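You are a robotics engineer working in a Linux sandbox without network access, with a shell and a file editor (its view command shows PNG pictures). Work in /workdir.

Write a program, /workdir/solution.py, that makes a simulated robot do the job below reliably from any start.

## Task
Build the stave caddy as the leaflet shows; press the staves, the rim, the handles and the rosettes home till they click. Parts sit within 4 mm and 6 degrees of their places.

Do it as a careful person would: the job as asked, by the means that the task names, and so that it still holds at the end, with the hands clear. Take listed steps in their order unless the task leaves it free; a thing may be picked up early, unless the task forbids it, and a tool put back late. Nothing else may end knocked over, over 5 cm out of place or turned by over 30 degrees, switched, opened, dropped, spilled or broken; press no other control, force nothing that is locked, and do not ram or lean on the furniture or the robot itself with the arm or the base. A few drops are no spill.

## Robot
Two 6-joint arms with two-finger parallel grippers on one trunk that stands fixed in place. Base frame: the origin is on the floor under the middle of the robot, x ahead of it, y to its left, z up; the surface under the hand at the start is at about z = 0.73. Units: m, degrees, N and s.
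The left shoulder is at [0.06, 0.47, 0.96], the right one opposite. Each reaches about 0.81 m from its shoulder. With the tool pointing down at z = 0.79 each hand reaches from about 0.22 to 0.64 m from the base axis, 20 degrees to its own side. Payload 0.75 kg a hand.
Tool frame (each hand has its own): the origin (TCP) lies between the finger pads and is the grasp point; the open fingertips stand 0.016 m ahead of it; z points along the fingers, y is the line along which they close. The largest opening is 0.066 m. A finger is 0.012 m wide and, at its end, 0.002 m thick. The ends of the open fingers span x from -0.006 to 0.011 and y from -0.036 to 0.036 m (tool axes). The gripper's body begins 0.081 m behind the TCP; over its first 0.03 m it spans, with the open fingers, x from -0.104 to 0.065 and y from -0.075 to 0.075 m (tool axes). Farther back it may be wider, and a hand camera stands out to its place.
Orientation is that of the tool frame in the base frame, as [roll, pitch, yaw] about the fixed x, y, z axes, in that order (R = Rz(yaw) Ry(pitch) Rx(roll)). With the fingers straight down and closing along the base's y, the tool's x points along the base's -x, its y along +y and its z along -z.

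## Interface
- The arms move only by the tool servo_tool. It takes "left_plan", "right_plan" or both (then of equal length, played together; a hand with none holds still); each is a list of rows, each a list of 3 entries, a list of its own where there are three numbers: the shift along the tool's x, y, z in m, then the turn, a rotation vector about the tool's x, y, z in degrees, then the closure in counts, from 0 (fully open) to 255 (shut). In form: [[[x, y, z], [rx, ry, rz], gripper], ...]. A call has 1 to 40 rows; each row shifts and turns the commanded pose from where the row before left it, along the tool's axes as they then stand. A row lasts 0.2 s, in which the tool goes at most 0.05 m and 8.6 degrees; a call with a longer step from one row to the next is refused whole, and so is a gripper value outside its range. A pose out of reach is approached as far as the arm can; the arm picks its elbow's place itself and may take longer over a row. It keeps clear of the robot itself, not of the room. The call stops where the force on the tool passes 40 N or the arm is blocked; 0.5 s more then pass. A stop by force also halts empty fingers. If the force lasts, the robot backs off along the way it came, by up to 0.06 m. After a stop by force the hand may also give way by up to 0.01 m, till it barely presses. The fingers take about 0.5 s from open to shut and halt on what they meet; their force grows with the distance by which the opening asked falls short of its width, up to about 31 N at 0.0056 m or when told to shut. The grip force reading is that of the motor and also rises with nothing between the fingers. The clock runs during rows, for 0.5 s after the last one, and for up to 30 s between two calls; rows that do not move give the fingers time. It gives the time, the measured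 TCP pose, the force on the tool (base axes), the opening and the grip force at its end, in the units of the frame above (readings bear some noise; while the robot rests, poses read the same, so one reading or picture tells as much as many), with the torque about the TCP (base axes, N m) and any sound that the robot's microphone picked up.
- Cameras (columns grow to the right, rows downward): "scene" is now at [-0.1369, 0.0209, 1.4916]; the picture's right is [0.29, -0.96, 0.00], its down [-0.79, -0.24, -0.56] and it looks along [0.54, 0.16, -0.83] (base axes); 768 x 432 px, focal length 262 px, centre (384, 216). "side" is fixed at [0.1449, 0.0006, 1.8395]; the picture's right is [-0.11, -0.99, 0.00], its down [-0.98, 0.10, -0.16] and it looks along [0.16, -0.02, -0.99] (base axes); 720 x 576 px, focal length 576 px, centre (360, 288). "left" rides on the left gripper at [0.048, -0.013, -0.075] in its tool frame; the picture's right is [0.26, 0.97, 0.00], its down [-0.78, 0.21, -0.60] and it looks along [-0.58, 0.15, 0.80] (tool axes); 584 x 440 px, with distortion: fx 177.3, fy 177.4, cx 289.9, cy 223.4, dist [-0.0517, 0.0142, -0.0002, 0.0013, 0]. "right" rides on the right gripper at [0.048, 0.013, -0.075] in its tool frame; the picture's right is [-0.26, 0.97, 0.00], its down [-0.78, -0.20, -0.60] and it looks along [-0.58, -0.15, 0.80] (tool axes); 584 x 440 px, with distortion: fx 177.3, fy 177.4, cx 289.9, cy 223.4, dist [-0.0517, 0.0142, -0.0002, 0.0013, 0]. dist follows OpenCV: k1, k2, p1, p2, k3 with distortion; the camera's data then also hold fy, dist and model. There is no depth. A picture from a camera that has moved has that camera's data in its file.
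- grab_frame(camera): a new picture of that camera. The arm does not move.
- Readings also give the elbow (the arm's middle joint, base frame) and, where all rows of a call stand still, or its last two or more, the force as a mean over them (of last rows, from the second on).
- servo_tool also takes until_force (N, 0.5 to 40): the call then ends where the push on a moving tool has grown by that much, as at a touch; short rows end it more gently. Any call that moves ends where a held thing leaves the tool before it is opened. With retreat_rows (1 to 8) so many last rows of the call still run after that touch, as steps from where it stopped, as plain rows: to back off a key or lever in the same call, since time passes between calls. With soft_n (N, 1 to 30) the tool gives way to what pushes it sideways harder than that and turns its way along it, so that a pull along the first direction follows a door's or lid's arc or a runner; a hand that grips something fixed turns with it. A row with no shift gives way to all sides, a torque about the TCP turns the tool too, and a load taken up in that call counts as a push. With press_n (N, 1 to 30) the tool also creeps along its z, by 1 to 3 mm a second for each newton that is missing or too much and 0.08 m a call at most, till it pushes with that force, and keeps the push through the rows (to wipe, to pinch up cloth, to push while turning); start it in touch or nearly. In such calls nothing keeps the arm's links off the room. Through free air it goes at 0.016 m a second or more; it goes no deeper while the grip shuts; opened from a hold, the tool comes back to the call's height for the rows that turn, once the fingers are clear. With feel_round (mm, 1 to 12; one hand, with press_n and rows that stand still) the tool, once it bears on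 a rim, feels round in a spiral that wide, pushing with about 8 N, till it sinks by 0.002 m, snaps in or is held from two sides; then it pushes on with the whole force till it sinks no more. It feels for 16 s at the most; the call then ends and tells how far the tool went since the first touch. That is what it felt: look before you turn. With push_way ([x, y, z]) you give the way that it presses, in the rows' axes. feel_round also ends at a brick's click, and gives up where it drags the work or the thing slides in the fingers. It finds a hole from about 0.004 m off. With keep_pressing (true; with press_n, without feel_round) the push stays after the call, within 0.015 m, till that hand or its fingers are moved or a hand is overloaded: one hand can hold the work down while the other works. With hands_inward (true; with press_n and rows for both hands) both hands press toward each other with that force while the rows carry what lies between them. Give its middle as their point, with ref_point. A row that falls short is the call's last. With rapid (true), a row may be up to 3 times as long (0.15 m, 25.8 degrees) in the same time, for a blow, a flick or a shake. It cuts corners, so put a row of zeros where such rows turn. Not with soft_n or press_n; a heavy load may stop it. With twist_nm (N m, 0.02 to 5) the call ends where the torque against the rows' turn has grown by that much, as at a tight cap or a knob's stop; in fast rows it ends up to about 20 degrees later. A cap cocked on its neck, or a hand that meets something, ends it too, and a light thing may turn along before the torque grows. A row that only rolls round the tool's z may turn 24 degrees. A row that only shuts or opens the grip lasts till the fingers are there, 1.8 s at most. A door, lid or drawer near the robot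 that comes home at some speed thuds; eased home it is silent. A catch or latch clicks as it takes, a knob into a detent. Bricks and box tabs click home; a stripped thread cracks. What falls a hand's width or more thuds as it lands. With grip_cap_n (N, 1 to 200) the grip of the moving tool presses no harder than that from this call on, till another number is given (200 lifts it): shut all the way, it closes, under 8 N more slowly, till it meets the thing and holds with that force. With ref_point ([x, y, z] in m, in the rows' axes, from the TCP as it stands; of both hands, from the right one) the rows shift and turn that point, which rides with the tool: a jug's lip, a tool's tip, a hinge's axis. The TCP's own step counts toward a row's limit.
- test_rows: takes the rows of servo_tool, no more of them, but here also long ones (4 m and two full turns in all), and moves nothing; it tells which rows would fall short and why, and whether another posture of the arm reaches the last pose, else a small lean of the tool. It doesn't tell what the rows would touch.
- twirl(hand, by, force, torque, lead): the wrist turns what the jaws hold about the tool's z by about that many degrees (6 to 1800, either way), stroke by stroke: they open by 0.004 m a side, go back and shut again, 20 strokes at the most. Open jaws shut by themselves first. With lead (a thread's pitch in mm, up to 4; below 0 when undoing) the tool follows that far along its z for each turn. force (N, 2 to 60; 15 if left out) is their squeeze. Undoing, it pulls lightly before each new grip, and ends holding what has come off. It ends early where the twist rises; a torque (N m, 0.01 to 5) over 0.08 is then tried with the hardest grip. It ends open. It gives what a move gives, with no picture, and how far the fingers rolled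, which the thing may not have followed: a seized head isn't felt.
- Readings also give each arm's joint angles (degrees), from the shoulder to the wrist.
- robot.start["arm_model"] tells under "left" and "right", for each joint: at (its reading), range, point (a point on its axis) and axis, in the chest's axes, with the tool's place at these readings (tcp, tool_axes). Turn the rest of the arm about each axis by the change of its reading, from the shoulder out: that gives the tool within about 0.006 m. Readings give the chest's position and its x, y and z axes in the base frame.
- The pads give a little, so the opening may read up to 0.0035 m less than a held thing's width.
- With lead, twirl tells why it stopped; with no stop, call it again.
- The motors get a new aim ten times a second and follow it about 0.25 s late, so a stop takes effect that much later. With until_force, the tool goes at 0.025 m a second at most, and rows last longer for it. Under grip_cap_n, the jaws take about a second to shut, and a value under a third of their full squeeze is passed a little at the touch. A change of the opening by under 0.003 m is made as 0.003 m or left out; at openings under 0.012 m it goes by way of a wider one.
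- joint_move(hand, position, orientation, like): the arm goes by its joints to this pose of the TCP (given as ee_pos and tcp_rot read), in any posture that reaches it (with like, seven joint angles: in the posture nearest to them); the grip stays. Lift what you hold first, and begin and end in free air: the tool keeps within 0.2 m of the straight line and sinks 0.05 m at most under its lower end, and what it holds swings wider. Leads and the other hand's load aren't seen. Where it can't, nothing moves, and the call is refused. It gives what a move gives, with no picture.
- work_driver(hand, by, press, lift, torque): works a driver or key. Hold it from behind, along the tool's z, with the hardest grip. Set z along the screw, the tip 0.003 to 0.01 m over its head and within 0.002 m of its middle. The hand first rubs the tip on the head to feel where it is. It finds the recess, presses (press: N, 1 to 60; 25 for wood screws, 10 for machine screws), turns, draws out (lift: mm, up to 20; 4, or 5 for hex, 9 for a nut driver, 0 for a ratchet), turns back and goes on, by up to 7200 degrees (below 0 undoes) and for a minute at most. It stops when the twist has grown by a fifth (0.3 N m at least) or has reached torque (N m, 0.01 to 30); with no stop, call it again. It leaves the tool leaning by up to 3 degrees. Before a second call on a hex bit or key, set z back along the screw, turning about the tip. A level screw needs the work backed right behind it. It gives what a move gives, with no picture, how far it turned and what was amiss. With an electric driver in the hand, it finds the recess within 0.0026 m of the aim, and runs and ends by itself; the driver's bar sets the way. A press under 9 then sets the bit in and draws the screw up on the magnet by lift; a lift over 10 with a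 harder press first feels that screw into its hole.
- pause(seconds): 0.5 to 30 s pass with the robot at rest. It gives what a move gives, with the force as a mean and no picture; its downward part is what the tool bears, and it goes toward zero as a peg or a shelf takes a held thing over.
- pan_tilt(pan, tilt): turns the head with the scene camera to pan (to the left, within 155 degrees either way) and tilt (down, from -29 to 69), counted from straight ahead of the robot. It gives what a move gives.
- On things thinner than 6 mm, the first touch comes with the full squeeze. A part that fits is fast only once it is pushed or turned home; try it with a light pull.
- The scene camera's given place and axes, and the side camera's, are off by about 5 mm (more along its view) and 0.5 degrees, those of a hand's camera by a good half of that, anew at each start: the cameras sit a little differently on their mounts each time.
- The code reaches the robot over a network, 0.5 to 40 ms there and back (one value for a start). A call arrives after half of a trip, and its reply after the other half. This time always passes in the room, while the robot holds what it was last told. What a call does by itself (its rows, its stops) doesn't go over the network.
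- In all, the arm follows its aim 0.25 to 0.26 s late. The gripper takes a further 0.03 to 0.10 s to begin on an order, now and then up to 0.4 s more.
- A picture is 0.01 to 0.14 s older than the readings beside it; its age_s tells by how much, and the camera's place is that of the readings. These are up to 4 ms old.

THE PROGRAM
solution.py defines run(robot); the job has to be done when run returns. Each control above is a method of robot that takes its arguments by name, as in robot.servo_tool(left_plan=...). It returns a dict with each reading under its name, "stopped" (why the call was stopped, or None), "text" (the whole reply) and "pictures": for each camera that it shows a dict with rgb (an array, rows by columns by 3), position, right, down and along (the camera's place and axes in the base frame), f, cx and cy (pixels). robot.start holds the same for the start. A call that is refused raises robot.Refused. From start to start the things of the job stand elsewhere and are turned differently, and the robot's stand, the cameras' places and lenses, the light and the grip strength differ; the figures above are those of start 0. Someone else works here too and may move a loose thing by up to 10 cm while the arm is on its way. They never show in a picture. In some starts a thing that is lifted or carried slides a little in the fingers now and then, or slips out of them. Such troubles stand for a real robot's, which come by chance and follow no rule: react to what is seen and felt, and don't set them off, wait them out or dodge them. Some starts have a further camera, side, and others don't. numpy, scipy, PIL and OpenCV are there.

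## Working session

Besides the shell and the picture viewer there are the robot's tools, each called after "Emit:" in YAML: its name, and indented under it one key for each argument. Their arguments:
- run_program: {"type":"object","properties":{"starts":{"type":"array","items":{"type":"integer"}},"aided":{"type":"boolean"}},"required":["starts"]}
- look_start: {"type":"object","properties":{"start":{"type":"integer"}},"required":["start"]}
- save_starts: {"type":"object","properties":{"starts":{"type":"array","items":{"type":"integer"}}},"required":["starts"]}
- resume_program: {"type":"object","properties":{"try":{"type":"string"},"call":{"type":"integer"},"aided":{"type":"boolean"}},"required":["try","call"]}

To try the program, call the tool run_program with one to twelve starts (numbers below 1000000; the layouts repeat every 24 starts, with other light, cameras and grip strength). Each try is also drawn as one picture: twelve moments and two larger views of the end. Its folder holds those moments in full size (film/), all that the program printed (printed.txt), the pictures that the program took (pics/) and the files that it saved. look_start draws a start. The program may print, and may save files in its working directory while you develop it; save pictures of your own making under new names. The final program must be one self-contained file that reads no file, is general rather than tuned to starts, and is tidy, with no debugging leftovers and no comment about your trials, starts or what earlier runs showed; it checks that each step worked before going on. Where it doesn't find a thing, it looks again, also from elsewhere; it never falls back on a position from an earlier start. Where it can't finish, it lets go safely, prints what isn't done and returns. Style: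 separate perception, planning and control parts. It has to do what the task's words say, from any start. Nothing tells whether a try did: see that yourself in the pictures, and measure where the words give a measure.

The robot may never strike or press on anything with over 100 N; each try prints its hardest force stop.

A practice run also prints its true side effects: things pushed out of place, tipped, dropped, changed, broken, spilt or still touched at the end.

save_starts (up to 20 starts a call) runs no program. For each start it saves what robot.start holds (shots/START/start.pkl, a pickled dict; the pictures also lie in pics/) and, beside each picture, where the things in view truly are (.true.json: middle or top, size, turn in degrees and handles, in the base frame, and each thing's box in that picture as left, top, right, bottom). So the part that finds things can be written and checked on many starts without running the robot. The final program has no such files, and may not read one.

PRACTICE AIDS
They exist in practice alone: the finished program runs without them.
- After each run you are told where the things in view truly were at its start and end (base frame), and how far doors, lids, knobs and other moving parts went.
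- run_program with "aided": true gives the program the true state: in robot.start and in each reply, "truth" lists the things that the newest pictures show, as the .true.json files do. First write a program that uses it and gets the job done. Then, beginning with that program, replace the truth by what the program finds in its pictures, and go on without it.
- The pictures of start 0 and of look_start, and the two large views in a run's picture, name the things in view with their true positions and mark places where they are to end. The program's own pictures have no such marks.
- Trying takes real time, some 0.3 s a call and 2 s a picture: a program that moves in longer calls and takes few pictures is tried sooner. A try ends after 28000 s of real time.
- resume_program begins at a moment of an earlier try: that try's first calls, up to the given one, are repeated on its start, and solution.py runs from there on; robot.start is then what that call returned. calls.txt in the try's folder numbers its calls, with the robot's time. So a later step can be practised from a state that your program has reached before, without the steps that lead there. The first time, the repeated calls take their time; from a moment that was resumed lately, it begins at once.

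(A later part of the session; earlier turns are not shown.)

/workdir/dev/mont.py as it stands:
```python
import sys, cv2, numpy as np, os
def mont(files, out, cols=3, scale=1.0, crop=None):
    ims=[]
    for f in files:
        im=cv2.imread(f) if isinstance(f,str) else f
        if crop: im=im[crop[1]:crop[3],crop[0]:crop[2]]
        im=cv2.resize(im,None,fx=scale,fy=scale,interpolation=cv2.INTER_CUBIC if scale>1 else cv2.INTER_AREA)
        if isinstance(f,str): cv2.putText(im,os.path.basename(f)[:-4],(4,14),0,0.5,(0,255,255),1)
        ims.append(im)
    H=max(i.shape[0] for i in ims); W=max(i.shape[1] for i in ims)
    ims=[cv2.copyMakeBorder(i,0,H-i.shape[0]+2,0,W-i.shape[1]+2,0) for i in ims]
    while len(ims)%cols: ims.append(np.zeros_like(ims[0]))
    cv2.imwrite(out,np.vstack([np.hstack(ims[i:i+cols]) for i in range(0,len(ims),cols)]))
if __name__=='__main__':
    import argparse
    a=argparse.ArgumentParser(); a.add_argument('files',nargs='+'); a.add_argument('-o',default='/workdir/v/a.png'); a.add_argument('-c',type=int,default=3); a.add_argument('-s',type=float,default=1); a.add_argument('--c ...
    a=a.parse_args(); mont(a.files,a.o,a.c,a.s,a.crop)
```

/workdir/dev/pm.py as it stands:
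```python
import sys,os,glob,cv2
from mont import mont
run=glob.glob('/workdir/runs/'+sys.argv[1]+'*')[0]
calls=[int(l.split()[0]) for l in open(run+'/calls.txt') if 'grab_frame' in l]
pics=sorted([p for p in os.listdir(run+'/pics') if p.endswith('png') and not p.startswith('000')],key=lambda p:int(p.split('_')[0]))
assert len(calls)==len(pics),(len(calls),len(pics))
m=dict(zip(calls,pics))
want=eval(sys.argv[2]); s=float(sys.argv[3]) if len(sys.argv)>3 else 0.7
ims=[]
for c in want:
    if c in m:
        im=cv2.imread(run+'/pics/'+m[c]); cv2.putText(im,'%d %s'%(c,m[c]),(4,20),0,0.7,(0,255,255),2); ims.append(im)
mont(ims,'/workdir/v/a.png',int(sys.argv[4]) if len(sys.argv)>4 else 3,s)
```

View /workdir/v/b.png

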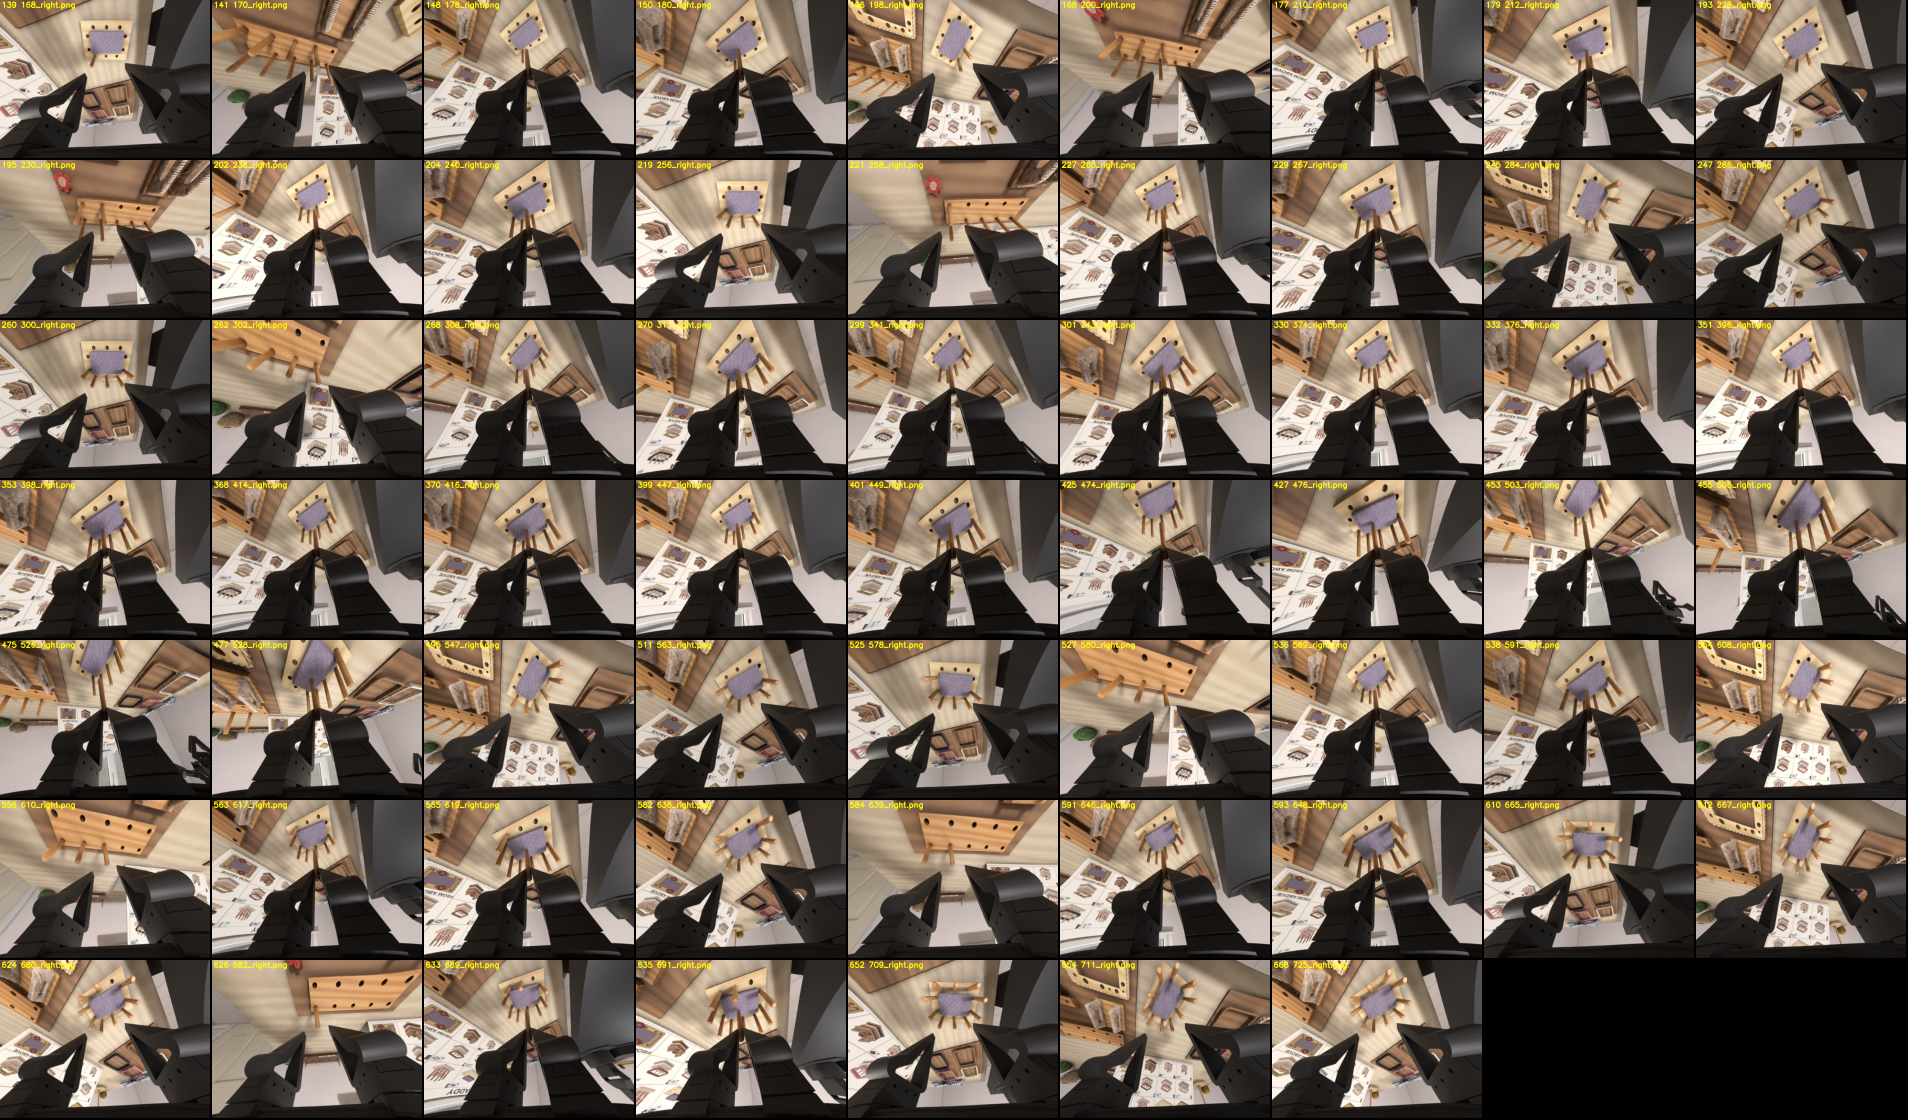

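View /workdir/v/a.png

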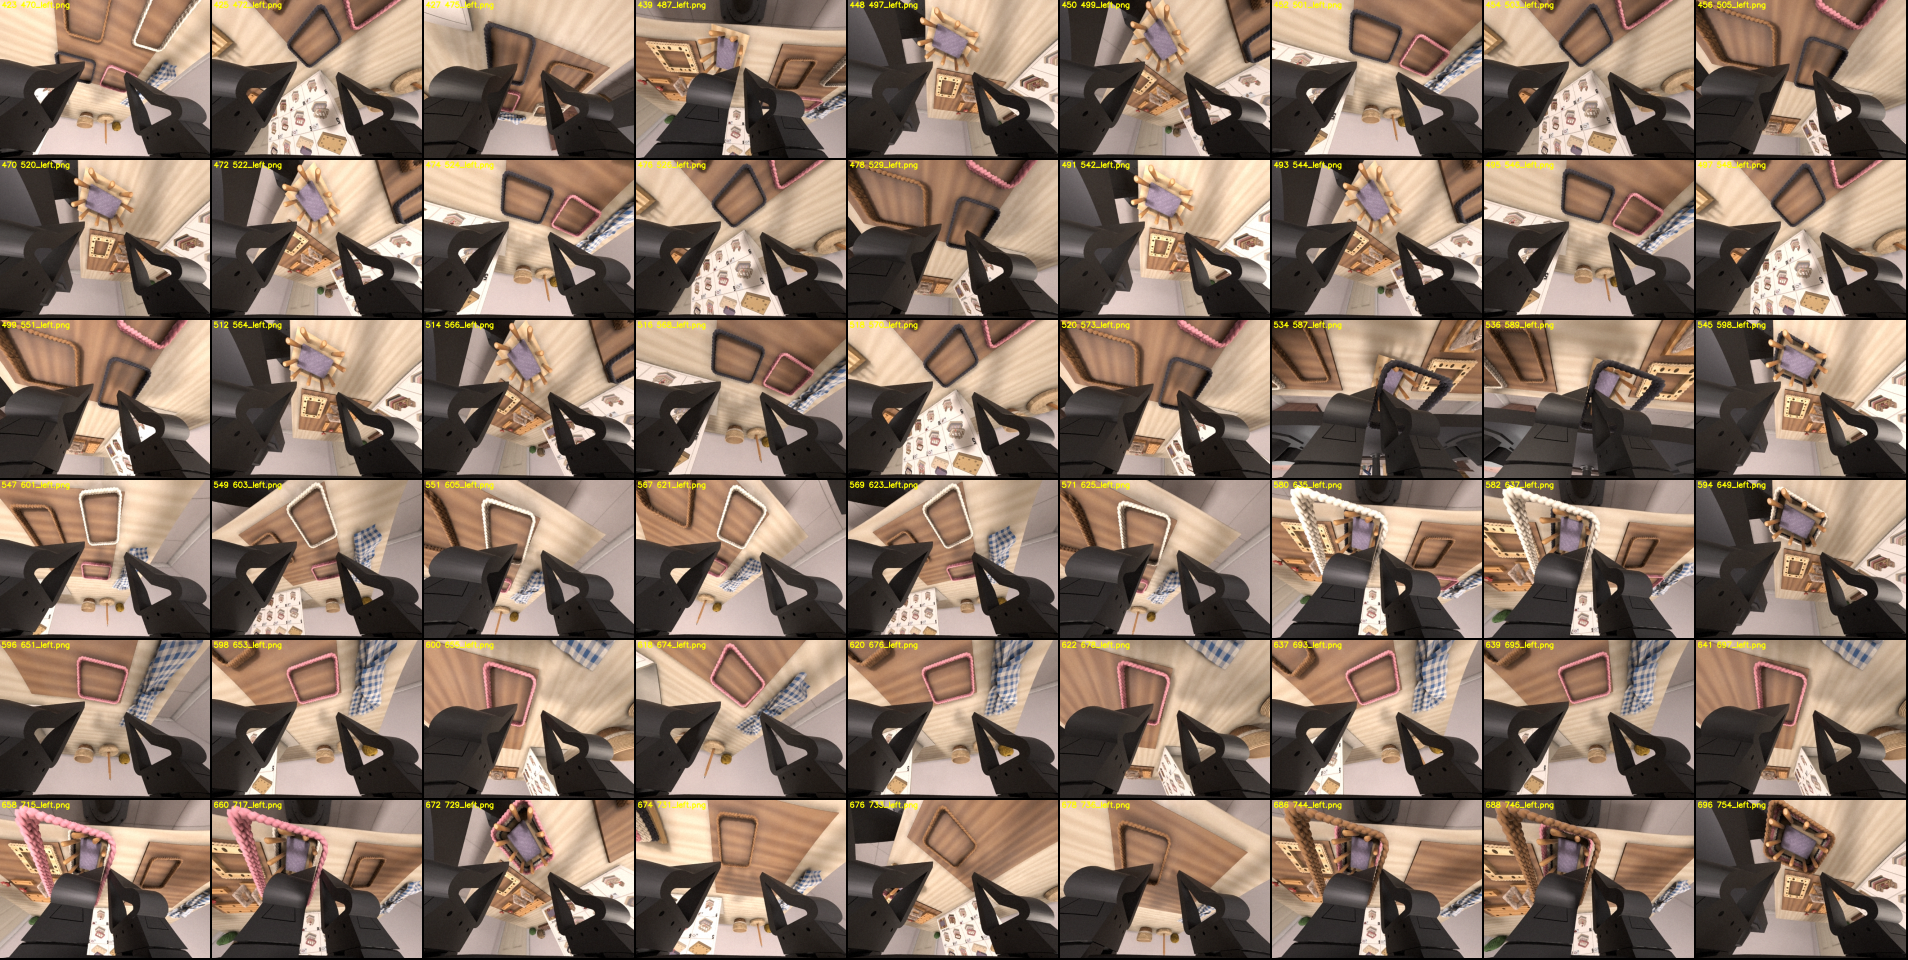

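```bash
cd /workdir/dev; python pm.py 100_start337 "range(50,505)" 0.3 11; cp ../v/a.png ../v/b.png; python pm.py 100_start346 "range(50,522)" 0.3 11; cp ../v/a.png ../v/c.png; python pm.py 100_start339 "range(658,870)" 0.3 11; cp ../v/a.png ../v/d.png; python pm.py 100_start345 "range(537,730)" 0.3 11; python -c "
import cv2,numpy as np
cv2.imwrite('/workdir/v/d.png',np.vstack([cv2.imread('/workdir/v/d.png'),cv2.imread('/workdir/v/a.png')]))"
```

```text
(no output)
```

View /workdir/v/b.png

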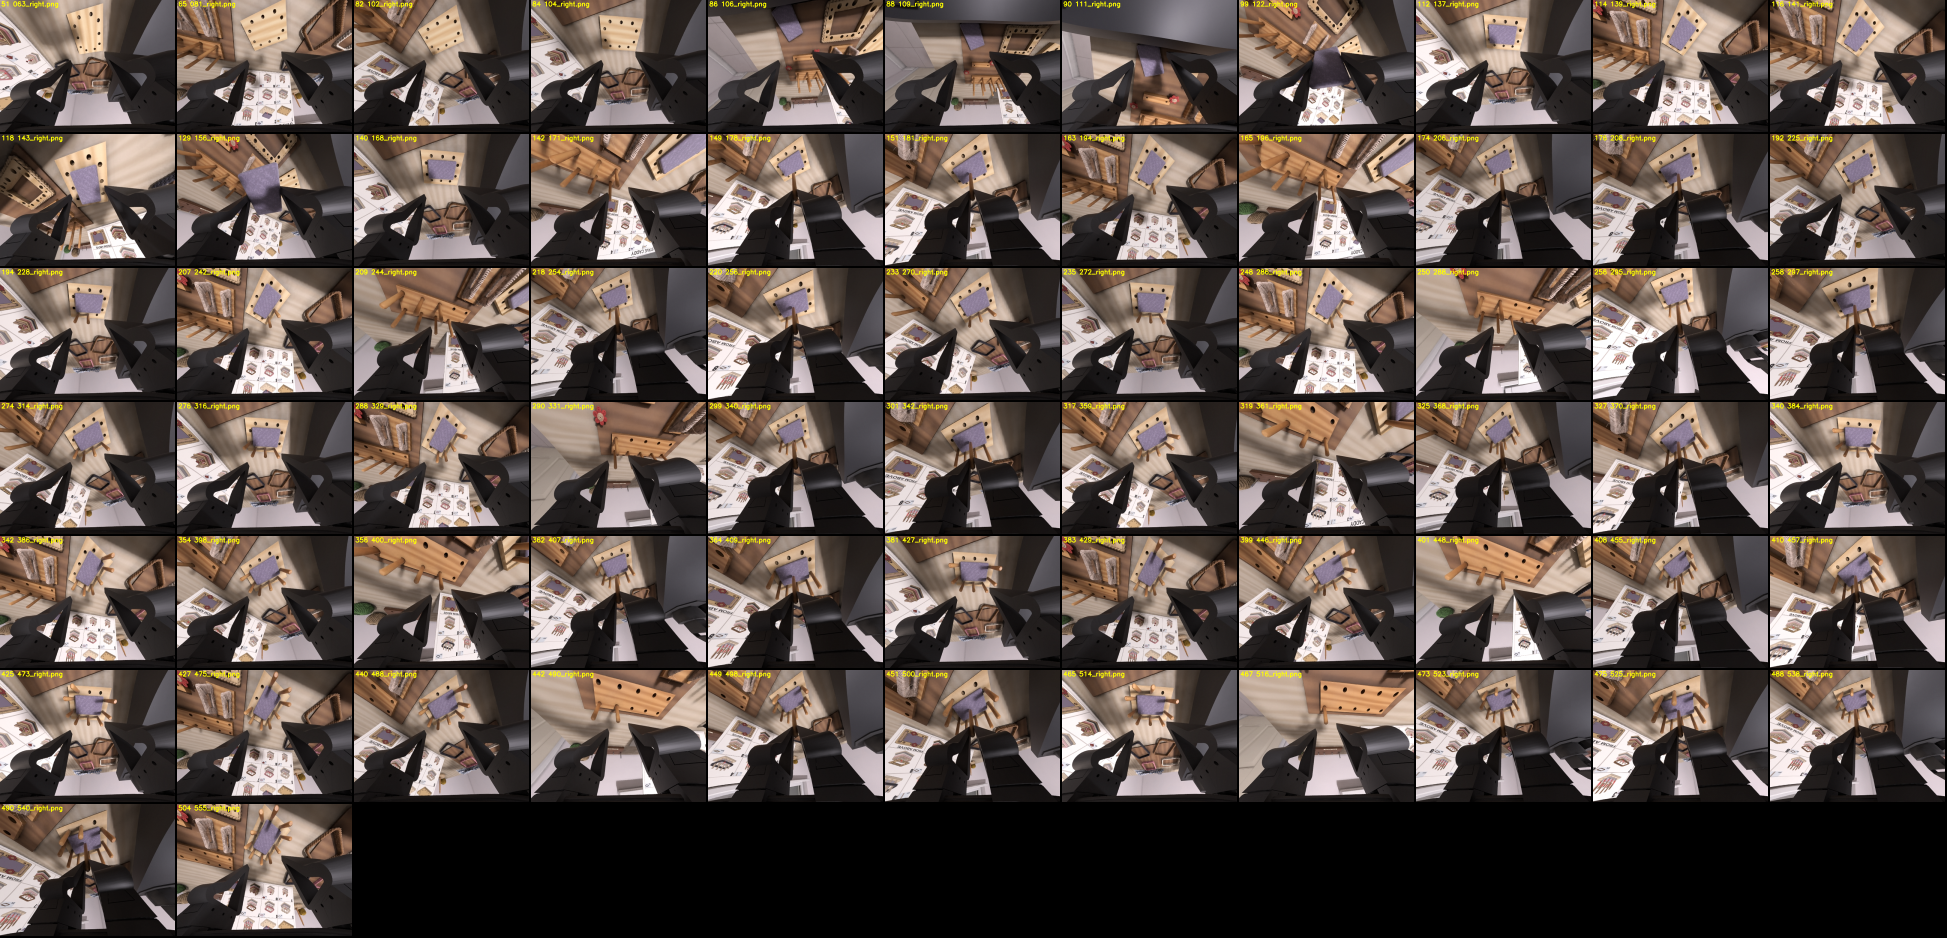

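View /workdir/v/c.png

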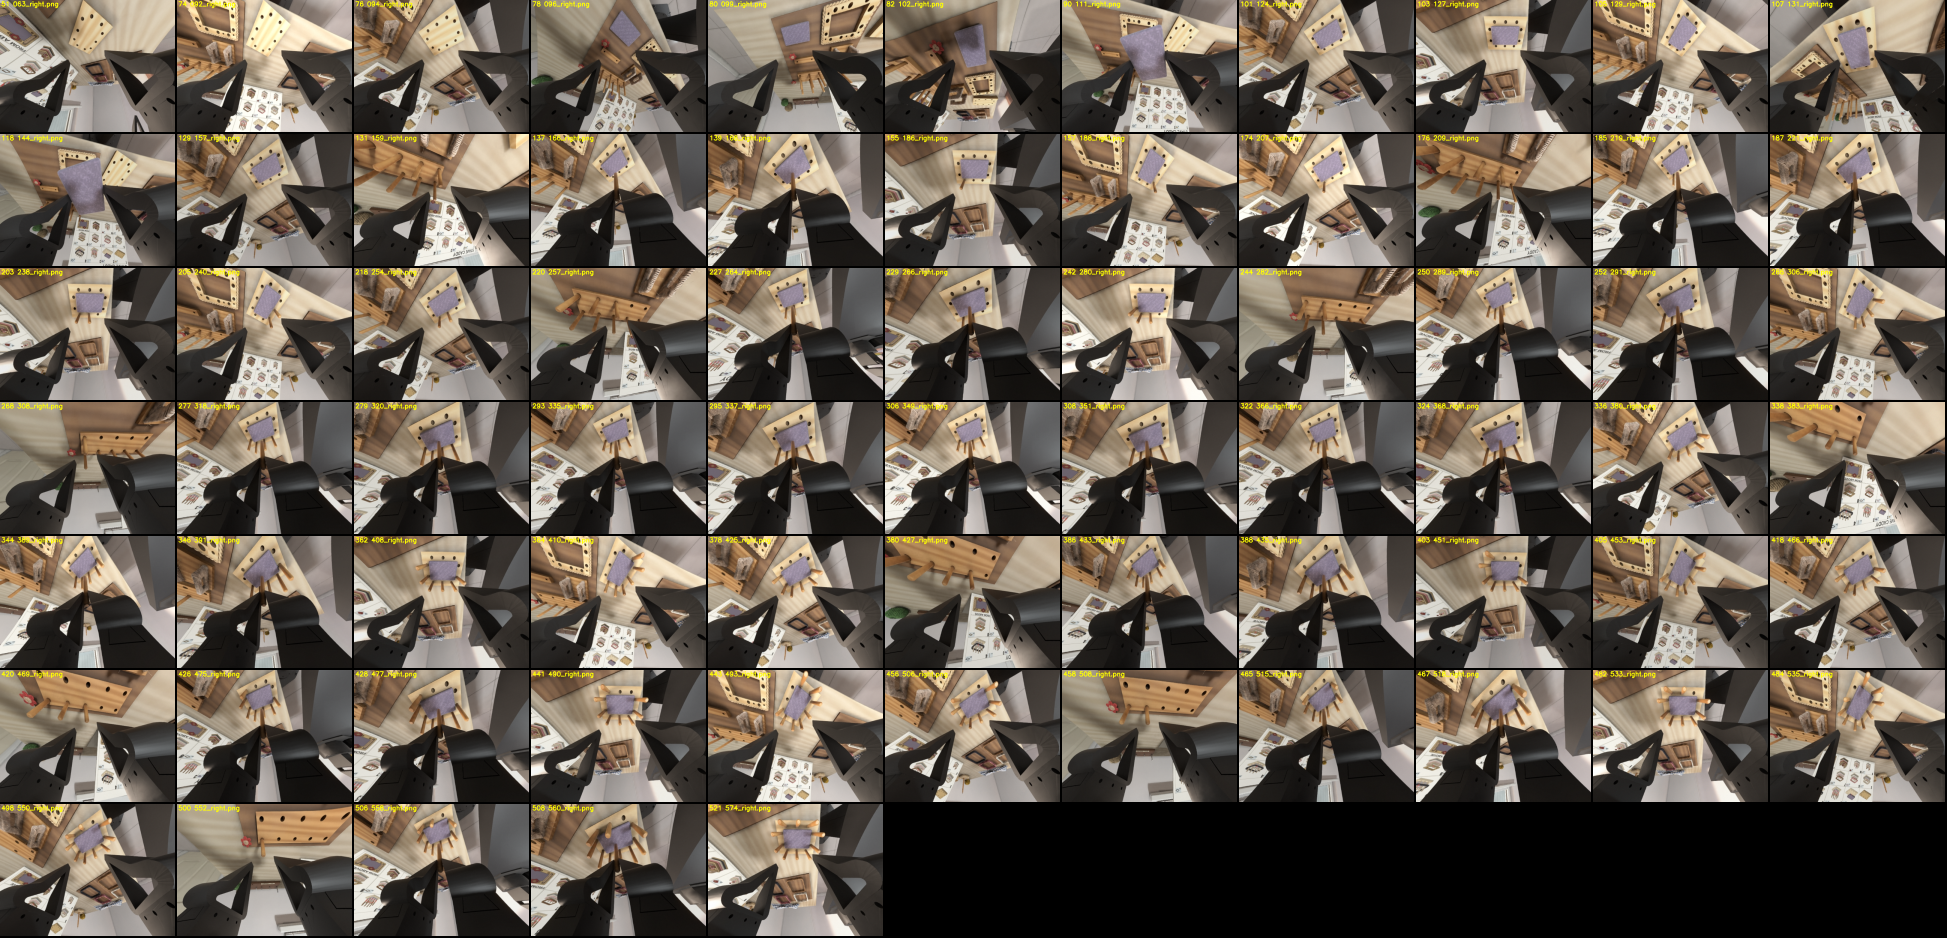

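View /workdir/v/d.png

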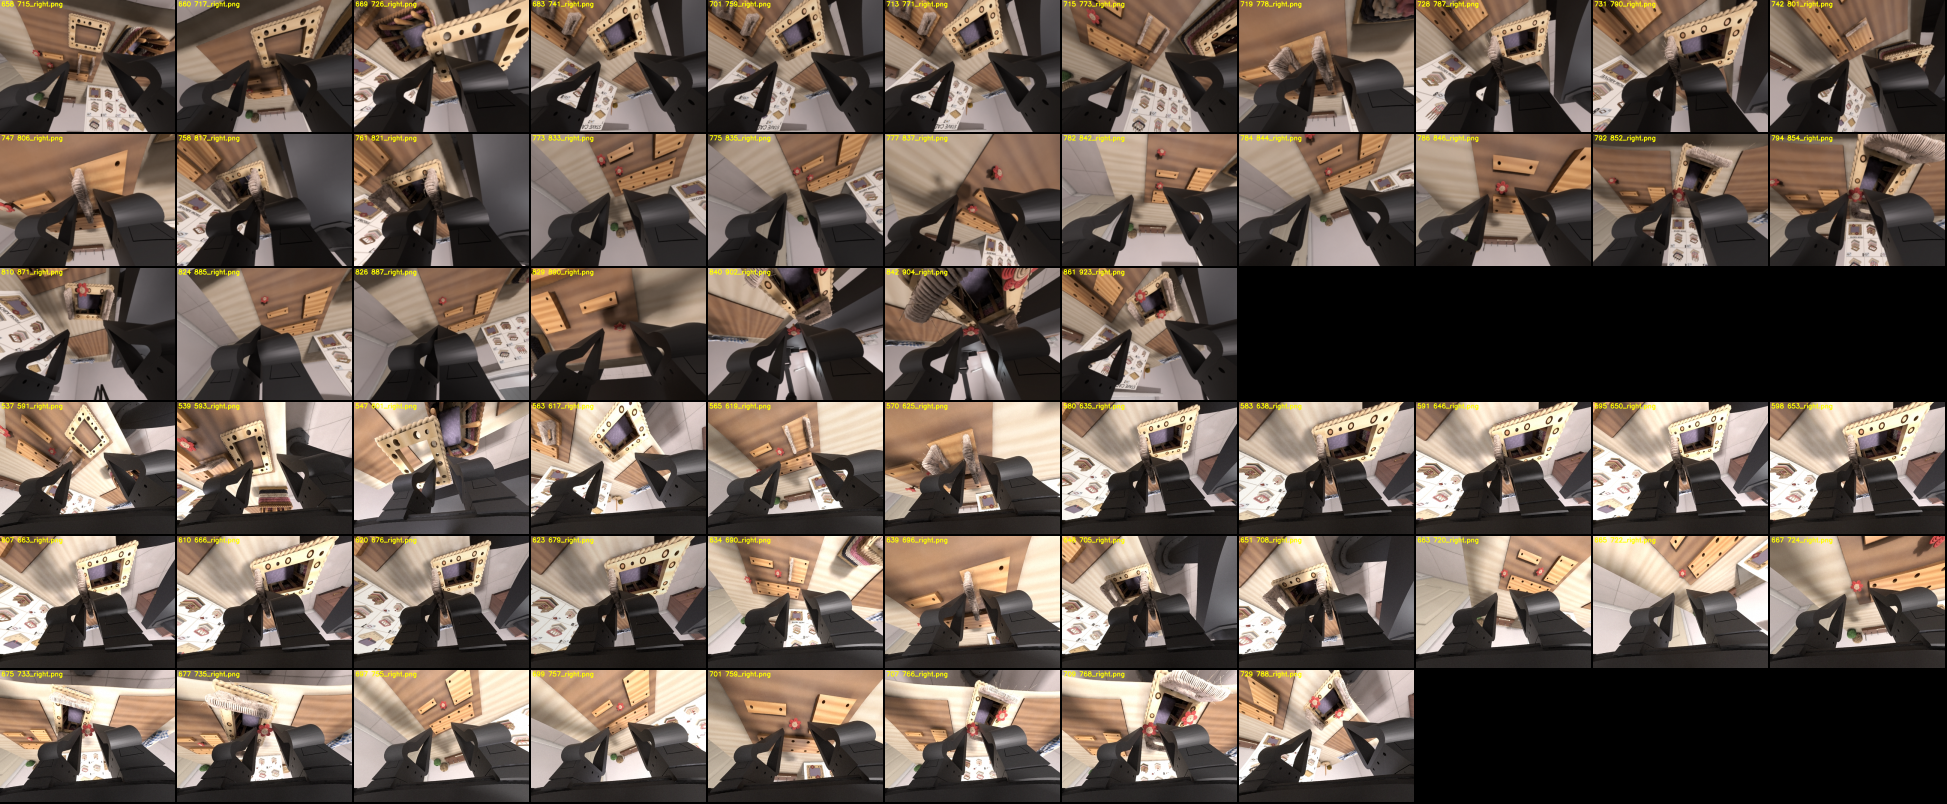

